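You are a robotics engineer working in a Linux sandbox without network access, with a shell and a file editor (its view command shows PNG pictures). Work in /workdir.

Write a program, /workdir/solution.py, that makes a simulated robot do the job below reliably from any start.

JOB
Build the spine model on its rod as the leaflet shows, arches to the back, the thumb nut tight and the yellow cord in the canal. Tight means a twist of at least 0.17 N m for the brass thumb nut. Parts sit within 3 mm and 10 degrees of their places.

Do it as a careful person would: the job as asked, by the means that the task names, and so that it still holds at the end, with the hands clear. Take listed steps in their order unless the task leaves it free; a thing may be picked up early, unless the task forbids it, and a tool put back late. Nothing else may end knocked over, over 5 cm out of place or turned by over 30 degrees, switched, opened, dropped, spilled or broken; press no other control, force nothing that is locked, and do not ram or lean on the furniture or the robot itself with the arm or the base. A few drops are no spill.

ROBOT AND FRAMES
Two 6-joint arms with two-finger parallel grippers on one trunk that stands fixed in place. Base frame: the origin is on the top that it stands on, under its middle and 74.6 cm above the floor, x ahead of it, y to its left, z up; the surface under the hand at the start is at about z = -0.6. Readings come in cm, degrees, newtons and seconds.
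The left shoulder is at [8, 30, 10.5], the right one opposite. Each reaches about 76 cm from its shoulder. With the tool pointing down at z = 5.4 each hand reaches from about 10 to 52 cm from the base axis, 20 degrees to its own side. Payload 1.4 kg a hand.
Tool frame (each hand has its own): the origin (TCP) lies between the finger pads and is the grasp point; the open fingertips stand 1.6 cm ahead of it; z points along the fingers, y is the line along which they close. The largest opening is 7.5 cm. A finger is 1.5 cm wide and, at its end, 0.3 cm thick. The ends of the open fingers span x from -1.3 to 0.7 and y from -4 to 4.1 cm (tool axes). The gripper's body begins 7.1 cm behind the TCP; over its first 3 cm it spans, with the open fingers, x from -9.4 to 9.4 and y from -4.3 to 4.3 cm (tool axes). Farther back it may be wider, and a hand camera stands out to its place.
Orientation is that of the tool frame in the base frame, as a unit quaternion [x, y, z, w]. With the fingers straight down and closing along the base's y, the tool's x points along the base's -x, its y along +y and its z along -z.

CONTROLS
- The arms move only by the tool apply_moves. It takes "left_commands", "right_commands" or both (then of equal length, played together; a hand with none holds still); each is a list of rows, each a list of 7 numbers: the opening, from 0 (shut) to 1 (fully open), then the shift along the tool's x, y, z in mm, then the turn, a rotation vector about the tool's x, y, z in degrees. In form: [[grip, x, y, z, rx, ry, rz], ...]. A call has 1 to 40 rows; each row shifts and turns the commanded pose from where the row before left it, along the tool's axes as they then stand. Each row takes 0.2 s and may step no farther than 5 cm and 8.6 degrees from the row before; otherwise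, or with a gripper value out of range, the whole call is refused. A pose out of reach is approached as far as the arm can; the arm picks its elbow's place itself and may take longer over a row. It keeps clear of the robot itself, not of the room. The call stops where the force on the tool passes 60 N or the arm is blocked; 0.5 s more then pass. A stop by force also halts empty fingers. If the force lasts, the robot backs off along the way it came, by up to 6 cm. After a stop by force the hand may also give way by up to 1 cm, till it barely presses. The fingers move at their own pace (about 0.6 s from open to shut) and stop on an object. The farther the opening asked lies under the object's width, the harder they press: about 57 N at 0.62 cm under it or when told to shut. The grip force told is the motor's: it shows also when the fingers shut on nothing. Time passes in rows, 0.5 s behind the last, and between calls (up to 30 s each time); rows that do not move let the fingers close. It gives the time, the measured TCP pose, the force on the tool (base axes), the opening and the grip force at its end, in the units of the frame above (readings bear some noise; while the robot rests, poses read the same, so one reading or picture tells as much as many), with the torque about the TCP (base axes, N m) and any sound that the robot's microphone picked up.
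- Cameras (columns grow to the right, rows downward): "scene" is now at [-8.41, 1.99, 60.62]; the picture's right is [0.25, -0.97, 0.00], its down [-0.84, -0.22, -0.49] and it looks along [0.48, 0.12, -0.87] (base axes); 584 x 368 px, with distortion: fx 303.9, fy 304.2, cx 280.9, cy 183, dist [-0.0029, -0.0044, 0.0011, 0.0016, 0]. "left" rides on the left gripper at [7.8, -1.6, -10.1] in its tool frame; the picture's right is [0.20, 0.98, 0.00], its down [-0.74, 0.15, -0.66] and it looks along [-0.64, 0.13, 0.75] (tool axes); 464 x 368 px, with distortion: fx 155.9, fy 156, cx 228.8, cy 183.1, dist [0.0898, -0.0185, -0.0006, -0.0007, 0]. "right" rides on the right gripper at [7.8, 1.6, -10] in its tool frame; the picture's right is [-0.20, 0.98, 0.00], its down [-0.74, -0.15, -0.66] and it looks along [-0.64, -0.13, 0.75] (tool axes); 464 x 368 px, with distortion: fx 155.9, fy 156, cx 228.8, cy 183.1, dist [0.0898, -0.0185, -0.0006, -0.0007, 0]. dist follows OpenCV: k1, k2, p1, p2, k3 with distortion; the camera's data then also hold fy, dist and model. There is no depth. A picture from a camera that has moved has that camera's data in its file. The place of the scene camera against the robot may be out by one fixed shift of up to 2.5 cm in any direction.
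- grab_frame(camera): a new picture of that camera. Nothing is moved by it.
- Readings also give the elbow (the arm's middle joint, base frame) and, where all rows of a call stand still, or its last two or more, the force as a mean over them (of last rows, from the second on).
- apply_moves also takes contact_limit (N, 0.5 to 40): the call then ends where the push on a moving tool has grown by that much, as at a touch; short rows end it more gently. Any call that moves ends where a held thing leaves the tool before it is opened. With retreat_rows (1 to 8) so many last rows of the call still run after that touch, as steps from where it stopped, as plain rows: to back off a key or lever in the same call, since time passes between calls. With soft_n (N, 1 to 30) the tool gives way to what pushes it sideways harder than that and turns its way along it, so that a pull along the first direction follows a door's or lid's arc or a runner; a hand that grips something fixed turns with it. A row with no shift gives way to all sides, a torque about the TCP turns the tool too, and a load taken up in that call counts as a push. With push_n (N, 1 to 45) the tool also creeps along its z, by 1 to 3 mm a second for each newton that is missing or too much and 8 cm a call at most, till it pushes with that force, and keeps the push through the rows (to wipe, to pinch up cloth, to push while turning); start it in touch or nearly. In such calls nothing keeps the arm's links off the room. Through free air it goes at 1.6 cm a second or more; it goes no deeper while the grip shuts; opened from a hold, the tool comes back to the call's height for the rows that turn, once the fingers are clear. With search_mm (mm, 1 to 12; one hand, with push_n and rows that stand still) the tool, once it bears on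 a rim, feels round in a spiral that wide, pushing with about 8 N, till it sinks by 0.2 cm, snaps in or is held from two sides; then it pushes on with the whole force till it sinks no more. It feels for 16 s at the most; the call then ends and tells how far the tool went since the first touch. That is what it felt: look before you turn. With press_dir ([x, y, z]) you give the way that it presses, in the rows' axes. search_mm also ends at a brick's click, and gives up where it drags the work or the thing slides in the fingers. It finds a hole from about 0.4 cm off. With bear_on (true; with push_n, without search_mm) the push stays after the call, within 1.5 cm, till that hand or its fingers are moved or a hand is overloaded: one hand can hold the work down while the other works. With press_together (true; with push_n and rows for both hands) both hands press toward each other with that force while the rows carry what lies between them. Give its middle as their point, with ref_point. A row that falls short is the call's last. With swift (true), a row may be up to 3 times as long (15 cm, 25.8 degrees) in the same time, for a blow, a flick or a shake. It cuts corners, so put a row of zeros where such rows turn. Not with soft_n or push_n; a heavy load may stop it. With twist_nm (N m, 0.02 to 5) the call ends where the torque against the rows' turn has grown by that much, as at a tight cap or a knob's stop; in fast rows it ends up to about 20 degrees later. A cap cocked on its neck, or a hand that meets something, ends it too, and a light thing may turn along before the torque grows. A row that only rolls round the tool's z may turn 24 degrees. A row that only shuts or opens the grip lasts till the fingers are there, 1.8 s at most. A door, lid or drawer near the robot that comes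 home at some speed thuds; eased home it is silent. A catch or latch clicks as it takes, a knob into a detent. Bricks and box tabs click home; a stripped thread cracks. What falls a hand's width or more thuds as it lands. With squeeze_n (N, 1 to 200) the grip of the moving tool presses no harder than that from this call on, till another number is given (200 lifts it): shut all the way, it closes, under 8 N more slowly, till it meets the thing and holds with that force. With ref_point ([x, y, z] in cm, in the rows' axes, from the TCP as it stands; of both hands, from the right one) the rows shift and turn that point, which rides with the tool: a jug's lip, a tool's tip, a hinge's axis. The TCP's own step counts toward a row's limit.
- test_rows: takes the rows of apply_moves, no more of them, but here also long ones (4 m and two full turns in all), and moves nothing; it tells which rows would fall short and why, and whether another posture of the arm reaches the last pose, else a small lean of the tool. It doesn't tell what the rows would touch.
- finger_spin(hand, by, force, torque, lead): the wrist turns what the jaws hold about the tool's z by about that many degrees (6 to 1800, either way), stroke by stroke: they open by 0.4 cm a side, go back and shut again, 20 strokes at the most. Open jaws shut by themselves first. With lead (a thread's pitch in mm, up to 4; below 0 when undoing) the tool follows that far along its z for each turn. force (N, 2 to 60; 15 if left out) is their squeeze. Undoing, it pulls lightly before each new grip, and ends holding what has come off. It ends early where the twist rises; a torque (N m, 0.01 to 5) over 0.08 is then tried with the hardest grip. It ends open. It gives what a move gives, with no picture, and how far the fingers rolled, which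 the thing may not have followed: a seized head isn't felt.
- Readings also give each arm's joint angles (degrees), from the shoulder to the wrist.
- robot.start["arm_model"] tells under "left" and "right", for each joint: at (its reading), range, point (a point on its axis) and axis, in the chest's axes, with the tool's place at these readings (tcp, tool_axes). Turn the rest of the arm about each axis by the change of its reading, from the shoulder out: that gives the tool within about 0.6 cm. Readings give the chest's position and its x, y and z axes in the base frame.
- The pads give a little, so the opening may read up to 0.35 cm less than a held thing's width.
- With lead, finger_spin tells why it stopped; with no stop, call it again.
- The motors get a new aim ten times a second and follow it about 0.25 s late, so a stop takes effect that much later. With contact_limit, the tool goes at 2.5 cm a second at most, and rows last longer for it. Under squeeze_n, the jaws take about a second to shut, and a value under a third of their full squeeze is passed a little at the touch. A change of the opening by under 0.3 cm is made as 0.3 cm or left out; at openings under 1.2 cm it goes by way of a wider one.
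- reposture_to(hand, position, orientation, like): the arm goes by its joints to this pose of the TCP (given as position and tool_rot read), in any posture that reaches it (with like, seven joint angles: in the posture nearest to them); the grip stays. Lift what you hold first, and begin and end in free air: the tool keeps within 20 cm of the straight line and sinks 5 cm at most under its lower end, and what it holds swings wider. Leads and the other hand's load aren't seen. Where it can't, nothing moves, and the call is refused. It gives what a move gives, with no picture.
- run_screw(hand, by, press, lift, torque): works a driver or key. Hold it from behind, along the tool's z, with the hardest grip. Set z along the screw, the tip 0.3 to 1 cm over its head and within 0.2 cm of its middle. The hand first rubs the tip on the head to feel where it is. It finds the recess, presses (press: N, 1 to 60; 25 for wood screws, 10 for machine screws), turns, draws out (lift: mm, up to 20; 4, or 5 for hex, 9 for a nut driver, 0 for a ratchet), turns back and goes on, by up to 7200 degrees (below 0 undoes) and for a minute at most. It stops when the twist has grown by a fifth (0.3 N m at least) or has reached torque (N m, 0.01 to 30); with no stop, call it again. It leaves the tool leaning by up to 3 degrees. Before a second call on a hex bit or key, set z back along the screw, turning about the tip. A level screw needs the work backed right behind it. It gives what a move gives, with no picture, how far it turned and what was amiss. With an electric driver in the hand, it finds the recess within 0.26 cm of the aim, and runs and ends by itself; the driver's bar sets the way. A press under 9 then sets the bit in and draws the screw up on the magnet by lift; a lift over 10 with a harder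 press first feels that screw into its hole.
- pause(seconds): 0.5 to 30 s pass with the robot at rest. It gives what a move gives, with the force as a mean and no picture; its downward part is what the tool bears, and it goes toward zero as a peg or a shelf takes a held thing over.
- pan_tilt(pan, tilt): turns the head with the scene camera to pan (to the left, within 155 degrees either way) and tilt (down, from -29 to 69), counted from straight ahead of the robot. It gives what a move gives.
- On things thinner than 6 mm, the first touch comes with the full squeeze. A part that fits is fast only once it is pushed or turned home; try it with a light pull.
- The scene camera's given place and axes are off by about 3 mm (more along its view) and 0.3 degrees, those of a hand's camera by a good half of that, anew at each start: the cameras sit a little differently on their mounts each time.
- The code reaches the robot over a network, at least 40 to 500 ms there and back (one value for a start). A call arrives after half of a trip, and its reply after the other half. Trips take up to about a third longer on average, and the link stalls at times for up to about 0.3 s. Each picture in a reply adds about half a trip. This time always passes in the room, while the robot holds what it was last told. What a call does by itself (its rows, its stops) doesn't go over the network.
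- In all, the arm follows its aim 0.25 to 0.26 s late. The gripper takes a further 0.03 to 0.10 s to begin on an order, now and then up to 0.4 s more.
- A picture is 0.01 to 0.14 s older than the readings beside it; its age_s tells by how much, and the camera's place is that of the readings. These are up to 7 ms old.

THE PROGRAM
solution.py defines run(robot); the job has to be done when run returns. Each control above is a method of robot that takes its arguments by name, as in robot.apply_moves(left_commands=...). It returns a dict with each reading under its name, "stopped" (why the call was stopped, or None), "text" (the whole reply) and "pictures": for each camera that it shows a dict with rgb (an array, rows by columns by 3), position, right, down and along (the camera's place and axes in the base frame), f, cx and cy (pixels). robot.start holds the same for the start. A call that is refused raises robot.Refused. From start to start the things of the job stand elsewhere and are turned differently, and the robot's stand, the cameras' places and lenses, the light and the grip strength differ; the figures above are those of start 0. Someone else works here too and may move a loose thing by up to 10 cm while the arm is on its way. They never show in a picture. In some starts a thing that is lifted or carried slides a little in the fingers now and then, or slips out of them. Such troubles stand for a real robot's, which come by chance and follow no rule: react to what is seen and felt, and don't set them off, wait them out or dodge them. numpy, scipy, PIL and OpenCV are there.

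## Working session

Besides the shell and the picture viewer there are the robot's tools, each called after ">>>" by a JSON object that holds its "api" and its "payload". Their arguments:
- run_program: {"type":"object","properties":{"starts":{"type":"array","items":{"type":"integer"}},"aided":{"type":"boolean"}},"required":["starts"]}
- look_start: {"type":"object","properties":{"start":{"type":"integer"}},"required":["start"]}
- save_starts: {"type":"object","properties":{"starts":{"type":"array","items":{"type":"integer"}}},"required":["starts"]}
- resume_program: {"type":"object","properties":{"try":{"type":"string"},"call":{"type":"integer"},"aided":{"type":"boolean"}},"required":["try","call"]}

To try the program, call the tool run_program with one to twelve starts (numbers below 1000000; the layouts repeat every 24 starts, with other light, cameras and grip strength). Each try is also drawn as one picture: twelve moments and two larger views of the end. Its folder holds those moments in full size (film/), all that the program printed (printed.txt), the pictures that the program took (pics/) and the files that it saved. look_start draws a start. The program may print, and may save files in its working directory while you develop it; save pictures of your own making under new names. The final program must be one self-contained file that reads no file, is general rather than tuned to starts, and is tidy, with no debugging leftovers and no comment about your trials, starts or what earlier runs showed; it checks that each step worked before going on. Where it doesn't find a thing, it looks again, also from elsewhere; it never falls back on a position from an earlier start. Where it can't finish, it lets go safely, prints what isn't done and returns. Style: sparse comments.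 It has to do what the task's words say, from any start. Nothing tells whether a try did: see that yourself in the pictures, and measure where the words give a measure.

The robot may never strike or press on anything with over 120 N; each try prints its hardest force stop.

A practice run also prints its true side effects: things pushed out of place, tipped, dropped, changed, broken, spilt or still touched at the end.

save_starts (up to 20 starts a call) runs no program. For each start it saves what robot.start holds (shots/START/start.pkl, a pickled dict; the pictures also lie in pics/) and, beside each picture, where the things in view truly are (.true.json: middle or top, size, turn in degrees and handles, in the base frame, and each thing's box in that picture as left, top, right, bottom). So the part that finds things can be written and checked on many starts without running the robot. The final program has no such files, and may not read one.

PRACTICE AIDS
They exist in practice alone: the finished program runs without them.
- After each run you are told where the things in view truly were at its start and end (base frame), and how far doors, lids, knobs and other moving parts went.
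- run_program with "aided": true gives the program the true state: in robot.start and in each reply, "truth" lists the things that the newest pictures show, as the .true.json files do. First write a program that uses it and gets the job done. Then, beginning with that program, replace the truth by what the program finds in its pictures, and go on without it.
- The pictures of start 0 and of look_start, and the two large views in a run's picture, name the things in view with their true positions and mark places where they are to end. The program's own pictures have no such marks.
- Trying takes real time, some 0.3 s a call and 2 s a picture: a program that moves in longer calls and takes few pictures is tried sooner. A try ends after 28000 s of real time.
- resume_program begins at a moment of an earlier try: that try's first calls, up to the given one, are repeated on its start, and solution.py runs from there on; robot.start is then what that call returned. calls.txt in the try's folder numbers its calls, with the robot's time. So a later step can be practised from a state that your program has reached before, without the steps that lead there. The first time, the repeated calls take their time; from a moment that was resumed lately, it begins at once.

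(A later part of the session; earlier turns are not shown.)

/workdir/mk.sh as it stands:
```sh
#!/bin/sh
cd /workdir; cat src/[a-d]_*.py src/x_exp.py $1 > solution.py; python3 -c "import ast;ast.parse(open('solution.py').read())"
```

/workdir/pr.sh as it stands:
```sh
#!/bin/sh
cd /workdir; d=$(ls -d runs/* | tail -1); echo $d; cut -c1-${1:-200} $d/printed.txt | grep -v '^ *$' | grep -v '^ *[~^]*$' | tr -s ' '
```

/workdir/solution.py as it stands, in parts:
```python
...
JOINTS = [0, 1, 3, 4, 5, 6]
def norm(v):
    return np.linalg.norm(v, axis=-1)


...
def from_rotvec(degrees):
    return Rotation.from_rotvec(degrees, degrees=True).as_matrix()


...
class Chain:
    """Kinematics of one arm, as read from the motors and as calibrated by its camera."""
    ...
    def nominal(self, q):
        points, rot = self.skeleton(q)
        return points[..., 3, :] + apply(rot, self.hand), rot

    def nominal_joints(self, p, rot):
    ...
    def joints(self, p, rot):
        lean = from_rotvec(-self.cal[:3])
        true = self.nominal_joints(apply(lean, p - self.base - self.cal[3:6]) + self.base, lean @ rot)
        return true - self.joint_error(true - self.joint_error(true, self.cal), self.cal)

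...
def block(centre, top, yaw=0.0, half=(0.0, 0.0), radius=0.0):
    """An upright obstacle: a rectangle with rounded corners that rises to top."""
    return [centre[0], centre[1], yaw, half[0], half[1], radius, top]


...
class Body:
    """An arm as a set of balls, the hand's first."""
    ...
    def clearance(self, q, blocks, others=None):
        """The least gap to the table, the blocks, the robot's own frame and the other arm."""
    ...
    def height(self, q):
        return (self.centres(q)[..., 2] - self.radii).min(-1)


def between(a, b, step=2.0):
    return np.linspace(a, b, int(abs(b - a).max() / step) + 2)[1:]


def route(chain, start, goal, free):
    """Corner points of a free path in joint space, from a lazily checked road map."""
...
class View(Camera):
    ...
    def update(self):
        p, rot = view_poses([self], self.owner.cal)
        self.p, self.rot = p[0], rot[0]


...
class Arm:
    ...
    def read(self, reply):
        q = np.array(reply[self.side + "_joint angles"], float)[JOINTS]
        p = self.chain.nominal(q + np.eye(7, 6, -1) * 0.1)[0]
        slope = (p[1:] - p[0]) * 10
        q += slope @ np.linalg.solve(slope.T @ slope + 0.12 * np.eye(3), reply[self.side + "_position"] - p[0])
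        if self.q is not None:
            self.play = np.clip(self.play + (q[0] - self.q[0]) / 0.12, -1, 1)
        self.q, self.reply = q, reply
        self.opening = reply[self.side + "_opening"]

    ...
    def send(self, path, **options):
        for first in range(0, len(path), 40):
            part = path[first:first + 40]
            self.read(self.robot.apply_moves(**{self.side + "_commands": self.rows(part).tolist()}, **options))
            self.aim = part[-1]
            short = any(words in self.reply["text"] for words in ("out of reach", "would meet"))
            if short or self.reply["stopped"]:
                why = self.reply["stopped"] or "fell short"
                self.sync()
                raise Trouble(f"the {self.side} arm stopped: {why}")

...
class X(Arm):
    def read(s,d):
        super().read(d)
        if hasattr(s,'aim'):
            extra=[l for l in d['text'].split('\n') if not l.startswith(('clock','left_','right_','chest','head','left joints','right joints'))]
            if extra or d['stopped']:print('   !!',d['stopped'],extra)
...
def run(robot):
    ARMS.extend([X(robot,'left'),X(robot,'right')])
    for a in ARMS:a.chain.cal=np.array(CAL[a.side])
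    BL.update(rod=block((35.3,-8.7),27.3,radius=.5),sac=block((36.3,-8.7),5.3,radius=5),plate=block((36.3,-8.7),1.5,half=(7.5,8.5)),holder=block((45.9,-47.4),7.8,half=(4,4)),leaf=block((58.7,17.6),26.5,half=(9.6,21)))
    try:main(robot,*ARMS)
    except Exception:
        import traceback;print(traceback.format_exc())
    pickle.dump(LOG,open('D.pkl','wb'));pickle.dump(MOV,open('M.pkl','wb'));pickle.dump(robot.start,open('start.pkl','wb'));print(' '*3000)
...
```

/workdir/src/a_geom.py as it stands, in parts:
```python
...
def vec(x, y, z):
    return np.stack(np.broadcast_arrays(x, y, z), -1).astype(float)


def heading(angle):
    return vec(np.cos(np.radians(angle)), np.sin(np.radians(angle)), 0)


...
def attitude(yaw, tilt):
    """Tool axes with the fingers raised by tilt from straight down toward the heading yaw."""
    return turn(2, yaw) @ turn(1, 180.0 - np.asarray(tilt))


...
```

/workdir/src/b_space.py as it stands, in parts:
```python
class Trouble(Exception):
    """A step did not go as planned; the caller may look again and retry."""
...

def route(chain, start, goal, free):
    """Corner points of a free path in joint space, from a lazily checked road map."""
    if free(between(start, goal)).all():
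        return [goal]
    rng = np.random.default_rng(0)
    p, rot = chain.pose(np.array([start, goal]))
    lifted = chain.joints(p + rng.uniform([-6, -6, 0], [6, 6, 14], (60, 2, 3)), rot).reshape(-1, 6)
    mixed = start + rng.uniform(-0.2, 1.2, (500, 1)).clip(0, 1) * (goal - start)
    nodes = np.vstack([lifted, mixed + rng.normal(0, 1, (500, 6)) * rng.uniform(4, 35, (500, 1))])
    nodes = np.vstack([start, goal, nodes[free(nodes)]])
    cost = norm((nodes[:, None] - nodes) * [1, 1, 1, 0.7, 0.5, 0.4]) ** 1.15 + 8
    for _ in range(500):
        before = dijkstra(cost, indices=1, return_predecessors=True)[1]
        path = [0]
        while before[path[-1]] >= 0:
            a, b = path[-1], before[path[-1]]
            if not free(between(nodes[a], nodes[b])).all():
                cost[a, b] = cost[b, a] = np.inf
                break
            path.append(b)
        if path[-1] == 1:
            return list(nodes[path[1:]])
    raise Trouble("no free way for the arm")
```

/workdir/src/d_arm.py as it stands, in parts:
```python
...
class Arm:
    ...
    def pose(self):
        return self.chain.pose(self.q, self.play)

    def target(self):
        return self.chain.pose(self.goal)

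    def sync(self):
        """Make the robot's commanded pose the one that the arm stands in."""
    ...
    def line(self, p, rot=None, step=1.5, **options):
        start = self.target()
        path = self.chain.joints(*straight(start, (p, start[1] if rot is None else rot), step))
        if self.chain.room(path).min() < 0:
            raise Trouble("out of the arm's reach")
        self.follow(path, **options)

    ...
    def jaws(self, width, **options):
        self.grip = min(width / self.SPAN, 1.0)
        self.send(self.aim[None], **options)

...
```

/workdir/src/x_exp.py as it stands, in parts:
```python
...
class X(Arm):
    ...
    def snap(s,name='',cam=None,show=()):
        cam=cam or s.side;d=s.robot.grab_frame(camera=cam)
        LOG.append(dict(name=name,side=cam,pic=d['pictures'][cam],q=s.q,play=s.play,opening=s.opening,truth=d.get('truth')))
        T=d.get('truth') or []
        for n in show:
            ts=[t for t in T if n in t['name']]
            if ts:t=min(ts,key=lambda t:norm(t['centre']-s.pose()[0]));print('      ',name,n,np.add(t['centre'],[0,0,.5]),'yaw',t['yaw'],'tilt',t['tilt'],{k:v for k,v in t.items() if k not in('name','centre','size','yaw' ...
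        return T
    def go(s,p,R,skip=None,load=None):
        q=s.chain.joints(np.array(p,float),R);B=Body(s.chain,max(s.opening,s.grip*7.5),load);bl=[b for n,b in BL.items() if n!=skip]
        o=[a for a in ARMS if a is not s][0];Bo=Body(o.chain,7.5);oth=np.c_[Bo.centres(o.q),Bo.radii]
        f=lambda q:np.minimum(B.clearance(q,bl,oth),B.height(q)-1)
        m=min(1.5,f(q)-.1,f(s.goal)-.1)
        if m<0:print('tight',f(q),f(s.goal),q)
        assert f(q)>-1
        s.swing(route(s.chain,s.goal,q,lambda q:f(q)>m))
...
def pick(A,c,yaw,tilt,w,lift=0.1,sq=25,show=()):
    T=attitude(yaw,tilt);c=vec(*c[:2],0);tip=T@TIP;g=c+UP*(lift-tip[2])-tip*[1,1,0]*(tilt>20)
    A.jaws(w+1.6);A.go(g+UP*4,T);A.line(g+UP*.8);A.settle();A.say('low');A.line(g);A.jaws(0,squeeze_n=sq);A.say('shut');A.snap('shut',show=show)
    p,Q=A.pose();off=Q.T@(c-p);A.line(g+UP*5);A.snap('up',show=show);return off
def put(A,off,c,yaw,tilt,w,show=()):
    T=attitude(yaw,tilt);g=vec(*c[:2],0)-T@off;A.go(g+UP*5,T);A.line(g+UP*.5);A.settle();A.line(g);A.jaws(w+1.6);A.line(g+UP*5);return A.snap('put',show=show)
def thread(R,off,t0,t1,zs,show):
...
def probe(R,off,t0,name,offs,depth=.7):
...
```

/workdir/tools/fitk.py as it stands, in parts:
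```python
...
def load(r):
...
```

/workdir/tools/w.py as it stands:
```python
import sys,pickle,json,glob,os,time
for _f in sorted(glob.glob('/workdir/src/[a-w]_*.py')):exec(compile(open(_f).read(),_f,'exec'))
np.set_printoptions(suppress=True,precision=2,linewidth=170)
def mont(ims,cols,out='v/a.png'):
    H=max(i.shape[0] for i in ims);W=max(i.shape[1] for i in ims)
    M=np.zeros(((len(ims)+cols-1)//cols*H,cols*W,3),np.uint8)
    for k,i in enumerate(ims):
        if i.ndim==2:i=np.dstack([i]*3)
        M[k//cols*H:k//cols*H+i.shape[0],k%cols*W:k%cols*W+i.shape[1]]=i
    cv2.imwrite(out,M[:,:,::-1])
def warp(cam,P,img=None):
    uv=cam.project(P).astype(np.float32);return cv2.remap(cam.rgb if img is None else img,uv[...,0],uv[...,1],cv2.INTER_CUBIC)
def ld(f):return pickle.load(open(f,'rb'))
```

>>> {"api": "run_program", "payload": {"starts": [11], "aided": true}}

```text
start 11: the program ran to its end; ended at 182 s after 161 calls; force stops 0; side effects: spine disc1 is still touched; picture: runs/013_start11/film.png
truly, at the start (base frame, cm): spinal disc middle [21.2, -10.0, -0.1], turned -29.0 degrees; red tipped vertebra middle [41.5, 21.5, 0.8], turned -84.0 degrees; spinal disc middle [45.1, -21.2, -0.1], turned 75.0 degrees; orange tipped vertebra middle [11.4, 13.5, 0.8], turned 126.0 degrees; yellow tipped vertebra middle [26.0, 25.5, 0.8], turned -125.0 degrees; spinal disc middle [37.2, -29.9, -0.1], turned -5.0 degrees; green tipped vertebra middle [41.0, 9.7, 0.7], turned -63.0 degrees; spinal disc middle [21.0, -23.5, -0.1], turned -42.0 degrees; blue tipped vertebra middle [40.0, 35.5, 0.7], turned -109.0 degrees; spinal disc middle [49.3, -12.6, -0.1], turned 71.0 degrees; purple tipped vertebra middle [18.0, 1.3, 0.6], turned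 -98.0 degrees; black collar middle [35.0, -39.7, 0.0], turned -14.0 degrees; spinal cord model middle [50.6, -32.0, 0.3], turned 148.0 degrees; brass thumb nut middle [28.6, -23.8, 0.2], turned -179.0 degrees; cord holder middle [45.9, -47.4, 3.4], turned -88.0 degrees; leaflet middle [58.7, 17.6, 12.8], turned -91.0 degrees
truly, at the end (base frame, cm): spinal disc middle [21.2, -10.0, -0.1], turned -29.0 degrees; red tipped vertebra middle [41.5, 21.5, 0.8], turned -84.0 degrees; spinal disc middle [35.1, -8.8, 23.2], turned 92.0 degrees; orange tipped vertebra middle [11.4, 13.5, 0.8], turned 126.0 degrees; spinal disc middle [15.8, -36.0, -0.1], turned 131.0 degrees; yellow tipped vertebra middle [26.0, 25.5, 0.8], turned -125.0 degrees; spinal disc middle [37.2, -29.9, -0.1], turned -5.0 degrees; green tipped vertebra middle [41.0, 9.7, 0.7], turned -63.0 degrees; spinal disc middle [21.0, -23.5, -0.1], turned -42.0 degrees; blue tipped vertebra middle [40.0, 35.5, 0.7], turned -109.0 degrees; spinal disc middle [49.3, -12.6, -0.1], turned 71.0 degrees; purple tipped vertebra middle [18.0, 1.3, 0.6], turned -98.0 degrees; black collar middle [35.0, -39.7, 0.0], turned -14.0 degrees; spinal cord model middle [50.6, -32.0, 0.3], turned 148.0 degrees; brass thumb nut middle [28.6, -23.8, 0.2], turned -179.0 degrees; spine stand middle [36.3, -8.7, 13.2], turned -88.0 degrees
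```

```bash
cd /workdir && ./pr.sh 330
```

```text
runs/013_start11
15 r low p [ 44.44 -21.01 2.64] e [ 0.04 -0. -0. ] [-0.1 0. -0. ] F [-1.8 -0.8 -0.3] T [-0.02 0. -0.06] op 6.0 0.1
17 r shut p [ 44.45 -20.95 1.93] e [0.04 0.07 0.09] [ 0.1 -0.1 -0. ] F [-0.1 -1.3 2.5] T [0.14 0.31 0.08] op 4.33 25.1
 shut disc [ 45.2 -21.1 0.4] yaw 75.0 tilt 0 {}
 up disc [ 44.9 -21.2 4.9] yaw 75.0 tilt 1 {}
(-0.6, -0.15) hover [-0.69 -0.26 27.4 ] true [34.7, -8.8, 27.3] 92.0 1 end [-0.38 0.03 26.74] IN [1.7, 2.5, 2.7] [[36.3, -8.7, 13.2]]
(-0.45, -0.15) hover [-0.59 -0.23 27.51] true [34.8, -8.8, 27.4] 92.0 1 end [-0.39 -0.04 26.44] IN [1.2, 2.2, 2.5] [[36.3, -8.7, 13.2]]
(-0.3, -0.15) hover [-0.25 -0.14 27.54] true [35.1, -8.7, 27.4] 92.0 0 end [-0.28 -0.12 26.54] IN [1.6, 1.3, 2.2] [[36.3, -8.7, 13.2]]
(-0.15, -0.15) hover [-0.27 -0.17 27.49] true [35.1, -8.8, 27.3] 92.0 0 end [-0.09 -0.04 27.24] out [-0.2, 1.7, 5.7] [[36.3, -8.7, 13.2]]
(0, -0.15) hover [ 0.07 -0.06 27.37] true [35.5, -8.7, 27.2] 92.0 1 end [ 0.19 -0.04 27.34] out [0.7, 2.3, 5.9] [[36.3, -8.7, 13.2]]
(0.15, -0.15) hover [ 0.15 -0.13 27.56] true [35.5, -8.6, 27.4] 92.0 1 end [ 0.35 0.1 27.3 ] out [0.2, -1.6, 0.8] [[36.3, -8.7, 13.2]]
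(0.3, -0.15) hover [ 0.29 -0.13 27.65] true [35.7, -8.7, 27.5] 92.0 1 end [ 0.52 0.09 27.3 ] out [1.3, 1.3, 3.8] [[36.3, -8.7, 13.2]]
(-0.15, -0.75) hover [-0.17 -0.72 27.56] true [35.2, -9.2, 27.4] 92.0 1 end [-0.05 -0.57 27.24] out [0.4, 2.0, 5.0] [[36.3, -8.7, 13.2]]
(-0.15, -0.6) hover [-0.17 -0.69 27.67] true [35.2, -9.2, 27.5] 92.0 1 end [-0.14 -0.47 27.13] out [0.1, 1.1, 3.4] [[36.3, -8.7, 13.2]]
(-0.15, -0.45) hover [-0.1 -0.43 27.49] true [35.2, -9.0, 27.4] 92.0 1 end [-0.05 -0.33 27.23] out [-0.5, 1.1, 4.1] [[36.3, -8.7, 13.2]]
(-0.15, 0.15) hover [-0.04 0.17 27.41] true [35.3, -8.4, 27.3] 92.0 2 end [-0.09 0.19 27.23] out [-0.3, 1.6, 4.1] [[36.3, -8.7, 13.2]]
(-0.15, 0.3) hover [-0.04 0.34 27.56] true [35.3, -8.2, 27.5] 92.0 2 end [ 0.12 0.43 27.29] out [1.1, 2.2, 4.4] [[36.3, -8.7, 13.2]]
(-0.15, 0.45) hover [-0.19 0.41 27.61] true [35.1, -8.1, 27.5] 92.0 2 end [-0.01 0.59 27.31] out [1.0, 1.8, 5.1] [[36.3, -8.7, 13.2]]
 !! None ['the right tool went since the first touch: [-0.15, -0.26, -0.12]']
(0.35, 0) hover [ 0.38 0.08 27.32] end [ 0.6 0.24 27.1 ] true [35.9, -8.6, 27.2] 91.0 7 [2.7, 1.8, 7.5] [([36.3, -8.7, 13.2], 0)] dt 18.2
153 r lifted p [34.19 -9.12 28.53] e [-0.63 -0.33 -2.29] [-3.4 4. 0.5] F [ 1.2 -0.2 -1.4] T [ 0.02 -0.1 0. ] op 4.33 24.2
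(-0.35, 0.2) hover [-0.12 0.26 27.49] end [-0.07 0.12 19.45] true [35.1, -8.7, 19.3] 91.0 8 [1.4, 1.2, 1.1] [([36.3, -8.7, 13.2], 0)] dt 12.6
171 r lifted p [34.2 -8.73 30.99] e [-0.06 0.04 0.1 ] [ 1. -0.3 0.4] F [-2.3 -2.5 -4.4] T [ 0.07 -0.11 -0.06] op 4.33 24.5
 !! stopped in row 1 (right hand): it sank and bears again, or is held from two sides; the commanded pose is now the measured one ['the right tool went since the first touch: [-0.18, 0.28, -3.78]', 'stopped in row 1 (right hand): it sank and bears again, or is held from two sides; the commanded pose is now the measured one']
Traceback (most recent call last):
 File "solution.py", line 557, in run
 try:main(robot,*ARMS)
 File "solution.py", line 602, in main
 search(R,off,48,'disc',[(.35,0),(-.35,.2),(0,-.55)],push_n=5,search_mm=6)
 File "solution.py", line 590, in search
 R.send(R.aim[None],press_dir=(-R.chain.pose(R.aim)[1][2]).tolist(),**kw);p,Q=R.pose();h=p+Q@off-ROD
 File "solution.py", line 532, in send
 q0=s.q;a0=s.aim;super().send(path,**k);MOV.append((s.side,q0,a0,path,s.q,s.goal,s.reply[s.side+'_ft_force'],s.reply[s.side+'_wrist_torque']))
 File "solution.py", line 479, in send
 raise Trouble(f"the {self.side} arm stopped: {why}")
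<run_path>.Trouble: the right arm stopped: stopped in row 1 (right hand): it sank and bears again, or is held from two sides; the commanded pose is now the measured one
```

```bash
cd /workdir
cat > e10.py <<'E'
def main(robot,L,R):
    global ROD
    ROD=ROD+[-.45,-.2,0]
    L.sync();R.sync();L.line(vec(33,30,16))
    L.go([32,14,33],attitude(-50,45))
    off=pick(R,[45.1,-21.2],-15,48,4.4,lift=.25,sq=50,show=['disc'])
    thread(R,off,48,55,(23,20,17,14,11,8,6,5.3),['disc','stand'])
    L.snap('side')
    R.jaws(6);R.snap('open',show=['disc','stand']);R.line(R.target()[0]+[-5,0,3]);R.snap('away',show=['disc','stand'])
    c=vec(18,1.3,0)-heading(-8)*2.85
    off=pick(R,c,-8,0,4.1,lift=.4,show=['purple']);put(R,off,[23,3],70,0,4.1,show=['purple'])
    off=pick(R,[23,3],70,53,4.1,lift=1,show=['purple'])
    probe(R,off,53,'purple',[(x,0) for x in (-.45,-.3,-.15,0,.15,.3,.45)]+[(0,y) for y in (-.6,-.45,-.3,.3,.45,.6)])
    L.snap('side')
    thread(R,off,53,54,(23.5,22,20,17,14,11,8,6.7,6.1),['purple','stand'])
    L.snap('side')
    R.jaws(6);R.snap('open',show=['purple','stand']);R.line(R.target()[0]+[-5,0,3]);R.snap('away',show=['purple','stand'])
E
./mk.sh e10.py
```

```text
(no output)
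```

>>> {"api": "run_program", "payload": {"starts": [11], "aided": true}}

```text
start 11: the program ran to its end; ended at 57 s after 60 calls; force stops 0; side effects: spine t12 is still touched; picture: runs/014_start11/film.png
truly, at the start (base frame, cm): spinal disc middle [21.2, -10.0, -0.1], turned -29.0 degrees; red tipped vertebra middle [41.5, 21.5, 0.8], turned -84.0 degrees; spinal disc middle [45.1, -21.2, -0.1], turned 75.0 degrees; orange tipped vertebra middle [11.4, 13.5, 0.8], turned 126.0 degrees; yellow tipped vertebra middle [26.0, 25.5, 0.8], turned -125.0 degrees; spinal disc middle [37.2, -29.9, -0.1], turned -5.0 degrees; green tipped vertebra middle [41.0, 9.7, 0.7], turned -63.0 degrees; spinal disc middle [21.0, -23.5, -0.1], turned -42.0 degrees; blue tipped vertebra middle [40.0, 35.5, 0.7], turned -109.0 degrees; spinal disc middle [49.3, -12.6, -0.1], turned 71.0 degrees; purple tipped vertebra middle [18.0, 1.3, 0.6], turned -98.0 degrees; black collar middle [35.0, -39.7, 0.0], turned -14.0 degrees; spinal cord model middle [50.6, -32.0, 0.3], turned 148.0 degrees; brass thumb nut middle [28.6, -23.8, 0.2], turned -179.0 degrees; cord holder middle [45.9, -47.4, 3.4], turned -88.0 degrees; leaflet middle [58.7, 17.6, 12.8], turned -91.0 degrees
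truly, at the end (base frame, cm): spinal disc middle [21.2, -10.0, -0.1], turned -29.0 degrees; red tipped vertebra middle [41.5, 21.5, 0.8], turned -84.0 degrees; spinal disc middle [35.1, -8.7, 5.5], turned 92.0 degrees; orange tipped vertebra middle [11.4, 13.5, 0.8], turned 126.0 degrees; spinal disc middle [15.8, -36.0, -0.1], turned 131.0 degrees; yellow tipped vertebra middle [26.0, 25.5, 0.8], turned -125.0 degrees; spinal disc middle [37.2, -29.9, -0.1], turned -5.0 degrees; green tipped vertebra middle [41.0, 9.7, 0.7], turned -63.0 degrees; spinal disc middle [21.0, -23.5, -0.1], turned -42.0 degrees; blue tipped vertebra middle [40.0, 35.5, 0.7], turned -109.0 degrees; spinal disc middle [49.3, -12.6, -0.1], turned 71.0 degrees; purple tipped vertebra middle [18.0, 1.1, 5.4], turned -98.0 degrees; black collar middle [35.0, -39.7, 0.0], turned -14.0 degrees; spinal cord model middle [50.6, -32.0, 0.3], turned 148.0 degrees; brass thumb nut middle [28.6, -23.8, 0.2], turned -179.0 degrees; spine stand middle [36.3, -8.7, 13.2], turned -88.0 degrees
```

```bash
cd /workdir && ./pr.sh 230 | grep -v "stand .36.3 -8.7 13.7. yaw -88.0 tilt 0"
```

```text
runs/014_start11
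13 r low p [ 44.37 -21.04 2.64] e [-0.04 -0.02 0. ] [-0.1 0.1 0.3] F [0.4 0.1 0.5] T [-0.01 0.04 -0.06] op 6.0 0.0
15 r shut p [ 44.48 -20.95 1.97] e [0.08 0.07 0.13] [ 0.2 -0.4 -0. ] F [-2.8 -1.8 2.5] T [0.2 0.26 0.18] op 4.33 49.8
 shut disc [ 45.2 -21.2 0.4] yaw 75.0 tilt 0 {}
 up disc [ 44.9 -21.2 4.9] yaw 75.0 tilt 1 {}
22 r over p [34.13 -8.86 29.71] e [-0.07 -0.01 -0.07] [-0.2 0.4 0.1] F [1.8 2.9 3.5] T [-0.06 0.06 0. ] op 4.33 49.9
26 r over p [34.17 -8.88 29.73] e [-0.02 -0.03 -0.05] [-0. -0. -0.] F [-1. -1.3 -3. ] T [ 0.06 0.02 -0.02] op 4.33 49.9
 over disc [34.9 -8.8 28.1] yaw 92.0 tilt 0 {}
28 r on p [34.25 -8.8 27.99] e [0.05 0.05 0.01] [ 0.2 -0.1 -0.1] F [1.4 2.2 1.8] T [-0.04 0.05 -0.02] op 4.33 49.9
 on disc [35. -8.7 26.4] yaw 92.0 tilt 0 {}
29 r pivot p [34.04 -8.83 26.95] e [0.08 0.03 0.06] [-0.1 -0.2 -0.2] F [3.6 1.5 3.2] T [0.01 0.08 0. ] op 4.33 50.2
30 r z23 p [34.08 -8.81 24.95] e [0.12 0.05 0.06] [ 0. -0.2 -0.3] F [2.3 1.3 0.7] T [-0.05 -0.01 0.06] op 4.33 50.1
 slide disc [35. -8.8 23.4] yaw 91.0 tilt 7 {}
32 r z20 p [34.11 -8.87 22.05] e [ 0.15 -0.02 0.17] [ 0.1 -0.5 -0.2] F [1.5 2.2 1.8] T [-0.06 0.01 -0.01] op 4.33 49.9
 slide disc [35. -8.7 20.6] yaw 92.0 tilt 7 {}
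34 r z17 p [34.12 -8.88 19.14] e [ 0.16 -0.03 0.25] [ 0.2 -0.4 -0.2] F [1.8 2.2 1.7] T [-0.05 -0.03 -0.01] op 4.33 49.7
 slide disc [35. -8.7 17.7] yaw 92.0 tilt 7 {}
35 r z14 p [34.14 -8.91 16.03] e [ 0.18 -0.05 0.15] [ 0.1 -0.3 -0.3] F [ 1. -0.5 1.6] T [-0.05 0.03 0.02] op 4.33 49.3
 slide disc [35. -8.8 14.6] yaw 92.0 tilt 7 {}
37 r z11 p [34.08 -8.81 13.21] e [0.12 0.04 0.32] [ 0.2 -0.4 -0.1] F [ 1.3 -0.2 1.6] T [-0.06 0.08 0.05] op 4.33 50.0
 slide disc [35. -8.8 11.8] yaw 92.0 tilt 7 {}
38 r z8 p [34.1 -8.85 10.25] e [0.14 0.01 0.37] [ 0.3 -0.5 -0.2] F [0.2 0.1 2.1] T [-0.07 -0.01 0. ] op 4.33 50.3
 slide disc [35. -8.8 8.8] yaw 92.0 tilt 7 {}
40 r z6 p [34.12 -8.85 8.15] e [0.16 0.01 0.27] [ 0.4 -0.5 -0.3] F [-0.3 0. 2.1] T [-0.03 0.02 0.03] op 4.33 50.1
 slide disc [35. -8.8 6.7] yaw 92.0 tilt 7 {}
40 r z5.3 p [34.16 -8.79 7.61] e [0.2 0.07 0.43] [ 0.5 -0.5 -0.2] F [-2. -0.1 2.9] T [-0.04 0.06 -0.01] op 4.33 49.8
 slide disc [35.1 -8.7 6.2] yaw 92.0 tilt 7 {}
 open disc [35.1 -8.7 6. ] yaw 92.0 tilt 0 {}
 away disc [35.1 -8.7 6. ] yaw 92.0 tilt 0 {}
53 r low p [15.23 1.73 2.91] e [0.05 0.04 0.11] [-0. -0. -0.] F [-1.3 -1.1 0.2] T [ 0.01 -0.02 -0.04] op 5.74 0.1
55 r shut p [15.15 1.63 1.75] e [-0.03 -0.06 -0.25] [0. 0.1 0. ] F [-1.6 -3.3 0.8] T [ 0. -0.05 -0.07] op 4.07 23.8
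 shut purple [18. 1.2 1.1] yaw -98.0 tilt 0 {}
 up purple [18. 1.1 5.9] yaw -98.0 tilt 1 {}
tight -2.1339912482695698 2.6365156173706055 [64.22 31.09 77.81 68.39 88.18 -5.45]
Traceback (most recent call last):
 File "solution.py", line 557, in run
 try:main(robot,*ARMS)
 File "solution.py", line 604, in main
 off=pick(R,c,-8,0,4.1,lift=.4,show=['purple']);put(R,off,[23,3],70,0,4.1,show=['purple'])
 File "solution.py", line 567, in put
 T=attitude(yaw,tilt);g=vec(*c[:2],0)-T@off;A.go(g+UP*5,T);A.line(g+UP*.5);A.settle();A.line(g);A.jaws(w+1.6);A.line(g+UP*5);return A.snap('put',show=show)
 File "solution.py", line 550, in go
 assert f(q)>-1
AssertionError
```

```bash
cd /workdir
cat > e11.py <<'E'
def main(robot,L,R):
    global ROD
    ROD=ROD+[-.4,-.15,0]
    L.sync();R.sync();L.line(vec(33,30,16))
    c=vec(18,1.3,0)-heading(-8)*2.85
    off=pick(R,c,-8,0,4.1,lift=.4,show=['purple']);put(R,off,[23,3],70,0,4.1,show=['purple'])
    off=pick(R,[23,3],70,51,4.1,lift=.8,show=['purple'])
    probe(R,off,51,'purple',[(x,0) for x in (-.6,-.45,-.3,-.15,0,.15,.3)]+[(0,y) for y in (-.6,-.45,-.3,.3,.45)])
    thread(R,off,51,51,(23.5,22,20,17,14,11,8,6.2,5.6),['purple','stand'])
    R.jaws(6);R.snap('open',show=['purple','stand']);R.line(R.target()[0]+[-5,0,3]);R.snap('away',show=['purple','stand'])
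    off=pick(R,[35,-39.7],-18,42,2.2,lift=.25,sq=50,show=['collar'])
    probe(R,off,42,'collar',[(x,0) for x in (-.45,-.3,-.15,0,.15,.3)]+[(0,y) for y in (-.45,-.3,.3,.45)])
    thread(R,off,42,42,(24.6,24,23.5),['collar','stand']);R.jaws(4);R.line(R.target()[0]+[-5,0,3]);R.snap('away',show=['collar','stand'])
    off=pick(R,[28.6,-23.8],15,0,2.5,lift=.25,show=['nut']);put(R,off,[35,-39.7],-18,0,2.5,show=['nut'])
    off=pick(R,[35,-39.7],-18,42,2.5,lift=.25,sq=50,show=['nut'])
    probe(R,off,42,'nut',[(x,0) for x in (-.45,-.3,-.15,0,.15,.3)]+[(0,y) for y in (-.45,-.3,.3,.45)])
    print('OFF',list(off),'AIM',list(R.aim))
    thread(R,off,42,42,(24.6,),['nut','stand'])
E
./mk.sh e11.py
```

```text
(no output)
```

>>> {"api": "run_program", "payload": {"starts": [11], "aided": true}}

```text
start 11: the program ran to its end; ended at 4 s after 4 calls; force stops 0; side effects: none; picture: runs/015_start11/film.png
truly, at the start (base frame, cm): spinal disc middle [21.2, -10.0, -0.1], turned -29.0 degrees; red tipped vertebra middle [41.5, 21.5, 0.8], turned -84.0 degrees; spinal disc middle [45.1, -21.2, -0.1], turned 75.0 degrees; orange tipped vertebra middle [11.4, 13.5, 0.8], turned 126.0 degrees; yellow tipped vertebra middle [26.0, 25.5, 0.8], turned -125.0 degrees; spinal disc middle [37.2, -29.9, -0.1], turned -5.0 degrees; green tipped vertebra middle [41.0, 9.7, 0.7], turned -63.0 degrees; spinal disc middle [21.0, -23.5, -0.1], turned -42.0 degrees; blue tipped vertebra middle [40.0, 35.5, 0.7], turned -109.0 degrees; spinal disc middle [49.3, -12.6, -0.1], turned 71.0 degrees; purple tipped vertebra middle [18.0, 1.3, 0.6], turned -98.0 degrees; black collar middle [35.0, -39.7, 0.0], turned -14.0 degrees; spinal cord model middle [50.6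, -32.0, 0.3], turned 148.0 degrees; brass thumb nut middle [28.6, -23.8, 0.2], turned -179.0 degrees; cord holder middle [45.9, -47.4, 3.4], turned -88.0 degrees; leaflet middle [58.7, 17.6, 12.8], turned -91.0 degrees
truly, at the end (base frame, cm): spinal disc middle [21.2, -10.0, -0.1], turned -29.0 degrees; red tipped vertebra middle [41.5, 21.5, 0.8], turned -84.0 degrees; spinal disc middle [45.1, -21.2, -0.1], turned 75.0 degrees; orange tipped vertebra middle [11.4, 13.5, 0.8], turned 126.0 degrees; yellow tipped vertebra middle [26.0, 25.5, 0.8], turned -125.0 degrees; spinal disc middle [37.2, -29.9, -0.1], turned -5.0 degrees; green tipped vertebra middle [41.0, 9.7, 0.7], turned -63.0 degrees; spinal disc middle [21.0, -23.5, -0.1], turned -42.0 degrees; blue tipped vertebra middle [40.0, 35.5, 0.7], turned -109.0 degrees; spinal disc middle [49.3, -12.6, -0.1], turned 71.0 degrees; purple tipped vertebra middle [18.0, 1.3, 0.6], turned -98.0 degrees; black collar middle [35.0, -39.7, 0.0], turned -14.0 degrees; spinal cord model middle [50.6, -32.0, 0.3], turned 148.0 degrees; brass thumb nut middle [28.6, -23.8, 0.2], turned -179.0 degrees; cord holder middle [45.9, -47.4, 3.4], turned -88.0 degrees; spine stand middle [36.3, -8.7, 13.2], turned -88.0 degrees
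```

```bash
cd /workdir && ./pr.sh 330 | grep -v "stand .36.3 -8.7 13.7. yaw -88.0 tilt 0" | grep -v ' low p\| shut p' | sed 's/\[\[36.3, -8.7, 13.2\]\]//'
```

```text
runs/015_start11
Traceback (most recent call last):
 File "solution.py", line 557, in run
 try:main(robot,*ARMS)
 File "solution.py", line 599, in main
 off=pick(R,c,-8,0,4.1,lift=.4,show=['purple']);put(R,off,[23,3],70,0,4.1,show=['purple'])
 File "solution.py", line 564, in pick
 A.jaws(w+1.6);A.go(g+UP*4,T);A.line(g+UP*.8);A.settle();A.say('low');A.line(g);A.jaws(0,squeeze_n=sq);A.say('shut');A.snap('shut',show=show)
 File "solution.py", line 551, in go
 s.swing(route(s.chain,s.goal,q,lambda q:f(q)>m))
 File "solution.py", line 287, in route
 raise Trouble("no free way for the arm")
<run_path>.Trouble: no free way for the arm
```

```bash
cd /workdir && cat > tools/mock0.py <<'E'
import sys,pickle,os
sys.argv+=['']
ns={};exec(compile(open('solution.py').read(),'solution.py','exec'),ns);globals().update(ns)
class Mock:
    class Refused(Exception):pass
    def __init__(s,st):
        s.start=st;s.ch={k:Chain(st,k) for k in('left','right')};s.d=dict(st);s.d['text']='';s.P={k:s.ch[k].nominal(np.array(st[k+'_joint angles'])[JOINTS]) for k in s.ch}
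    def out(s,k):
        q=s.ch[k].nominal_joints(*s.P[k]);s.d[k+'_joint angles']=np.insert(q,2,0);s.d[k+'_position']=s.P[k][0];return dict(s.d)
    def apply_moves(s,**kw):
        for k in s.ch:
            for r in kw.get(k+'_commands',[]):
                assert norm(r[1:4])<50 and norm(r[4:])<8.6,r
                p,R=s.P[k];s.P[k]=p+R@r[1:4]/10,R@from_rotvec(r[4:]);s.d[k+'_opening']=r[0]*7.5;s.d['clock']+=.2
            s.out(k)
        s.d['clock']+=.7;return dict(s.d)
    def reposture_to(s,hand,position,orientation):s.P[hand]=np.array(position),Rotation.from_quat(orientation).as_matrix();return s.out(hand)
    def grab_frame(s,camera):return s.start
m=Mock(pickle.load(open('runs/009_start11/start.pkl','rb')));os.chdir('/tmp');run(m)
E
time python3 tools/mock0.py | tail -8 | cut -c1-200; cat > /tmp/a.py <<'E'
import sys;sys.path.insert(0,'tools')
from w import *
st=ld('runs/009_start11/start.pkl');ch=Chain(st,'right');B=Body(ch,5.7)
bl=[block((35.3,-8.7),27.3,radius=.5),block((36.3,-8.7),5.3,radius=5)]
a=np.array(st['right_joint angles'])[JOINTS];b=ch.joints(vec(15.2,1.7,6),attitude(-8,0));print(a,b)
print(B.clearance(between(a,b),bl))
n=[0]
def free(q):n[0]+=1;return np.minimum(B.clearance(q,bl),B.height(q)-1)>1.5
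t=time.time();print(route(ch,a,b,free),n,time.time()-t)
E
python3 /tmp/a.py 2>&1 | tail -8
```

```text
  File "solution.py", line 551, in go
    s.swing(route(s.chain,s.goal,q,lambda q:f(q)>m))
            ~~~~~^^^^^^^^^^^^^^^^^^^^^^^^^^^^^^^^^^
  File "solution.py", line 287, in route
    raise Trouble("no free way for the arm")
Trouble: no free way for the arm

                                                                                                                                                                                                        
  3.35  4.45  5.55  6.54  5.7   4.89  4.1   3.36  2.66]
Traceback (most recent call last):
  File "/tmp/a.py", line 9, in <module>
    t=time.time();print(route(ch,a,b,free),n,time.time()-t)
                        ~~~~~^^^^^^^^^^^^^
  File "/workdir/src/b_space.py", line 103, in route
    raise Trouble("no free way for the arm")
w.Trouble: no free way for the arm
real	0m2.286s
user	0m2.396s
sys	0m0.077s
```

```bash
cd /workdir && python3 - <<'E'
s=open('src/b_space.py').read()
a=s.index('def route(')
s=s[:a]+'''def route(chain, start, goal, free):
    """Corners of a free path in joint space, from two trees that grow toward each other."""
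    rng = np.random.default_rng(0)
    weight = np.array([1, 1, 1, 0.6, 0.4, 0.3])

    def grow(tree, target):
        branch = min(tree, key=lambda b: norm((b[-1] - target) * weight))
        steps = between(branch[-1], target)
        good = np.cumprod(free(steps)).sum()
        reached = good == len(steps)
        if reached or good > 2:
            tree.append(branch + [steps[-1 if reached else good * 2 // 3]])
        return reached

    trees = [[start]], [[goal]]
    if grow(trees[0], goal):
        return [goal]
    for i in range(600):
        target = start + rng.uniform() * (goal - start) + rng.normal(0, rng.uniform(5, 45), 6)
        if i % 6 < 2:
            p, rot = chain.pose((start, goal)[i % 2])
            target = chain.joints(p + rng.uniform([-7, -7, 0], [7, 7, 14]), rot)
        grow(trees[i % 2], target)
        if grow(trees[1 - i % 2], trees[i % 2][-1][-1]):
            break
    else:
        raise Trouble("no free way for the arm")
    corners = trees[0][-1] + trees[1][-1][-2::-1]
    for _ in range(2):
        points = np.vstack([corners[0]] + [between(a, b, 12) for a, b in zip(corners, corners[1:])])
        kept = [0]
        while kept[-1] < len(points) - 1:
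            ahead = range(len(points) - 1, kept[-1] + 1, -1)
            kept.append(next((k for k in ahead if free(between(points[kept[-1]], points[k])).all()), kept[-1] + 1))
        corners = list(points[kept[::-1]])
    return corners[1:]
'''
open('src/b_space.py','w').write(s)
E
python3 /tmp/a.py 2>&1 | tail -1; ./mk.sh e11.py; time python3 tools/mock0.py | grep -A12 "tight\|Trace" | cut -c1-200 | head -40
```

```text
[array([34.41,  3.45, 67.38, 45.83, 77.86, 64.42]), array([ 66.45,  16.18, 100.9 ,  62.93,  90.  ,  74.45])] [73] 0.09108710289001465
real	0m1.038s
user	0m1.202s
sys	0m0.038s
```

>>> {"api": "run_program", "payload": {"starts": [11], "aided": true}}

```text
start 11: the program ran to its end; ended at 413 s after 456 calls; force stops 0; side effects: spine nut is still touched; picture: runs/016_start11/film.png
truly, at the start (base frame, cm): spinal disc middle [21.2, -10.0, -0.1], turned -29.0 degrees; red tipped vertebra middle [41.5, 21.5, 0.8], turned -84.0 degrees; spinal disc middle [45.1, -21.2, -0.1], turned 75.0 degrees; orange tipped vertebra middle [11.4, 13.5, 0.8], turned 126.0 degrees; yellow tipped vertebra middle [26.0, 25.5, 0.8], turned -125.0 degrees; spinal disc middle [37.2, -29.9, -0.1], turned -5.0 degrees; green tipped vertebra middle [41.0, 9.7, 0.7], turned -63.0 degrees; spinal disc middle [21.0, -23.5, -0.1], turned -42.0 degrees; blue tipped vertebra middle [40.0, 35.5, 0.7], turned -109.0 degrees; spinal disc middle [49.3, -12.6, -0.1], turned 71.0 degrees; purple tipped vertebra middle [18.0, 1.3, 0.6], turned -98.0 degrees; black collar middle [35.0, -39.7, 0.0], turned -14.0 degrees; spinal cord model middle [50.6, -32.0, 0.3], turned 148.0 degrees; brass thumb nut middle [28.6, -23.8, 0.2], turned -179.0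 degrees; cord holder middle [45.9, -47.4, 3.4], turned -88.0 degrees; leaflet middle [58.7, 17.6, 12.8], turned -91.0 degrees
truly, at the end (base frame, cm): spinal disc middle [21.2, -10.0, -0.1], turned -29.0 degrees; red tipped vertebra middle [41.5, 21.5, 0.8], turned -84.0 degrees; spinal disc middle [45.1, -21.2, -0.1], turned 75.0 degrees; orange tipped vertebra middle [11.4, 13.5, 0.8], turned 126.0 degrees; spinal disc middle [15.8, -36.0, -0.1], turned 131.0 degrees; yellow tipped vertebra middle [26.0, 25.5, 0.8], turned -125.0 degrees; spinal disc middle [37.2, -29.9, -0.1], turned -5.0 degrees; green tipped vertebra middle [41.0, 9.7, 0.7], turned -63.0 degrees; spinal disc middle [21.0, -23.5, -0.1], turned -42.0 degrees; blue tipped vertebra middle [40.0, 35.5, 0.7], turned -109.0 degrees; spinal disc middle [49.3, -12.6, -0.1], turned 71.0 degrees; purple tipped vertebra middle [37.9, -8.6, 6.2], turned -88.0 degrees; black collar middle [35.0, -8.7, 24.3], turned 2.0 degrees; spinal cord model middle [50.6, -32.0, 0.3], turned 148.0 degrees; brass thumb nut middle [35.0, -8.7, 26.5], turned 165.0 degrees; spine stand middle [36.2, -8.7, 13.2], turned -88.0 degrees
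```

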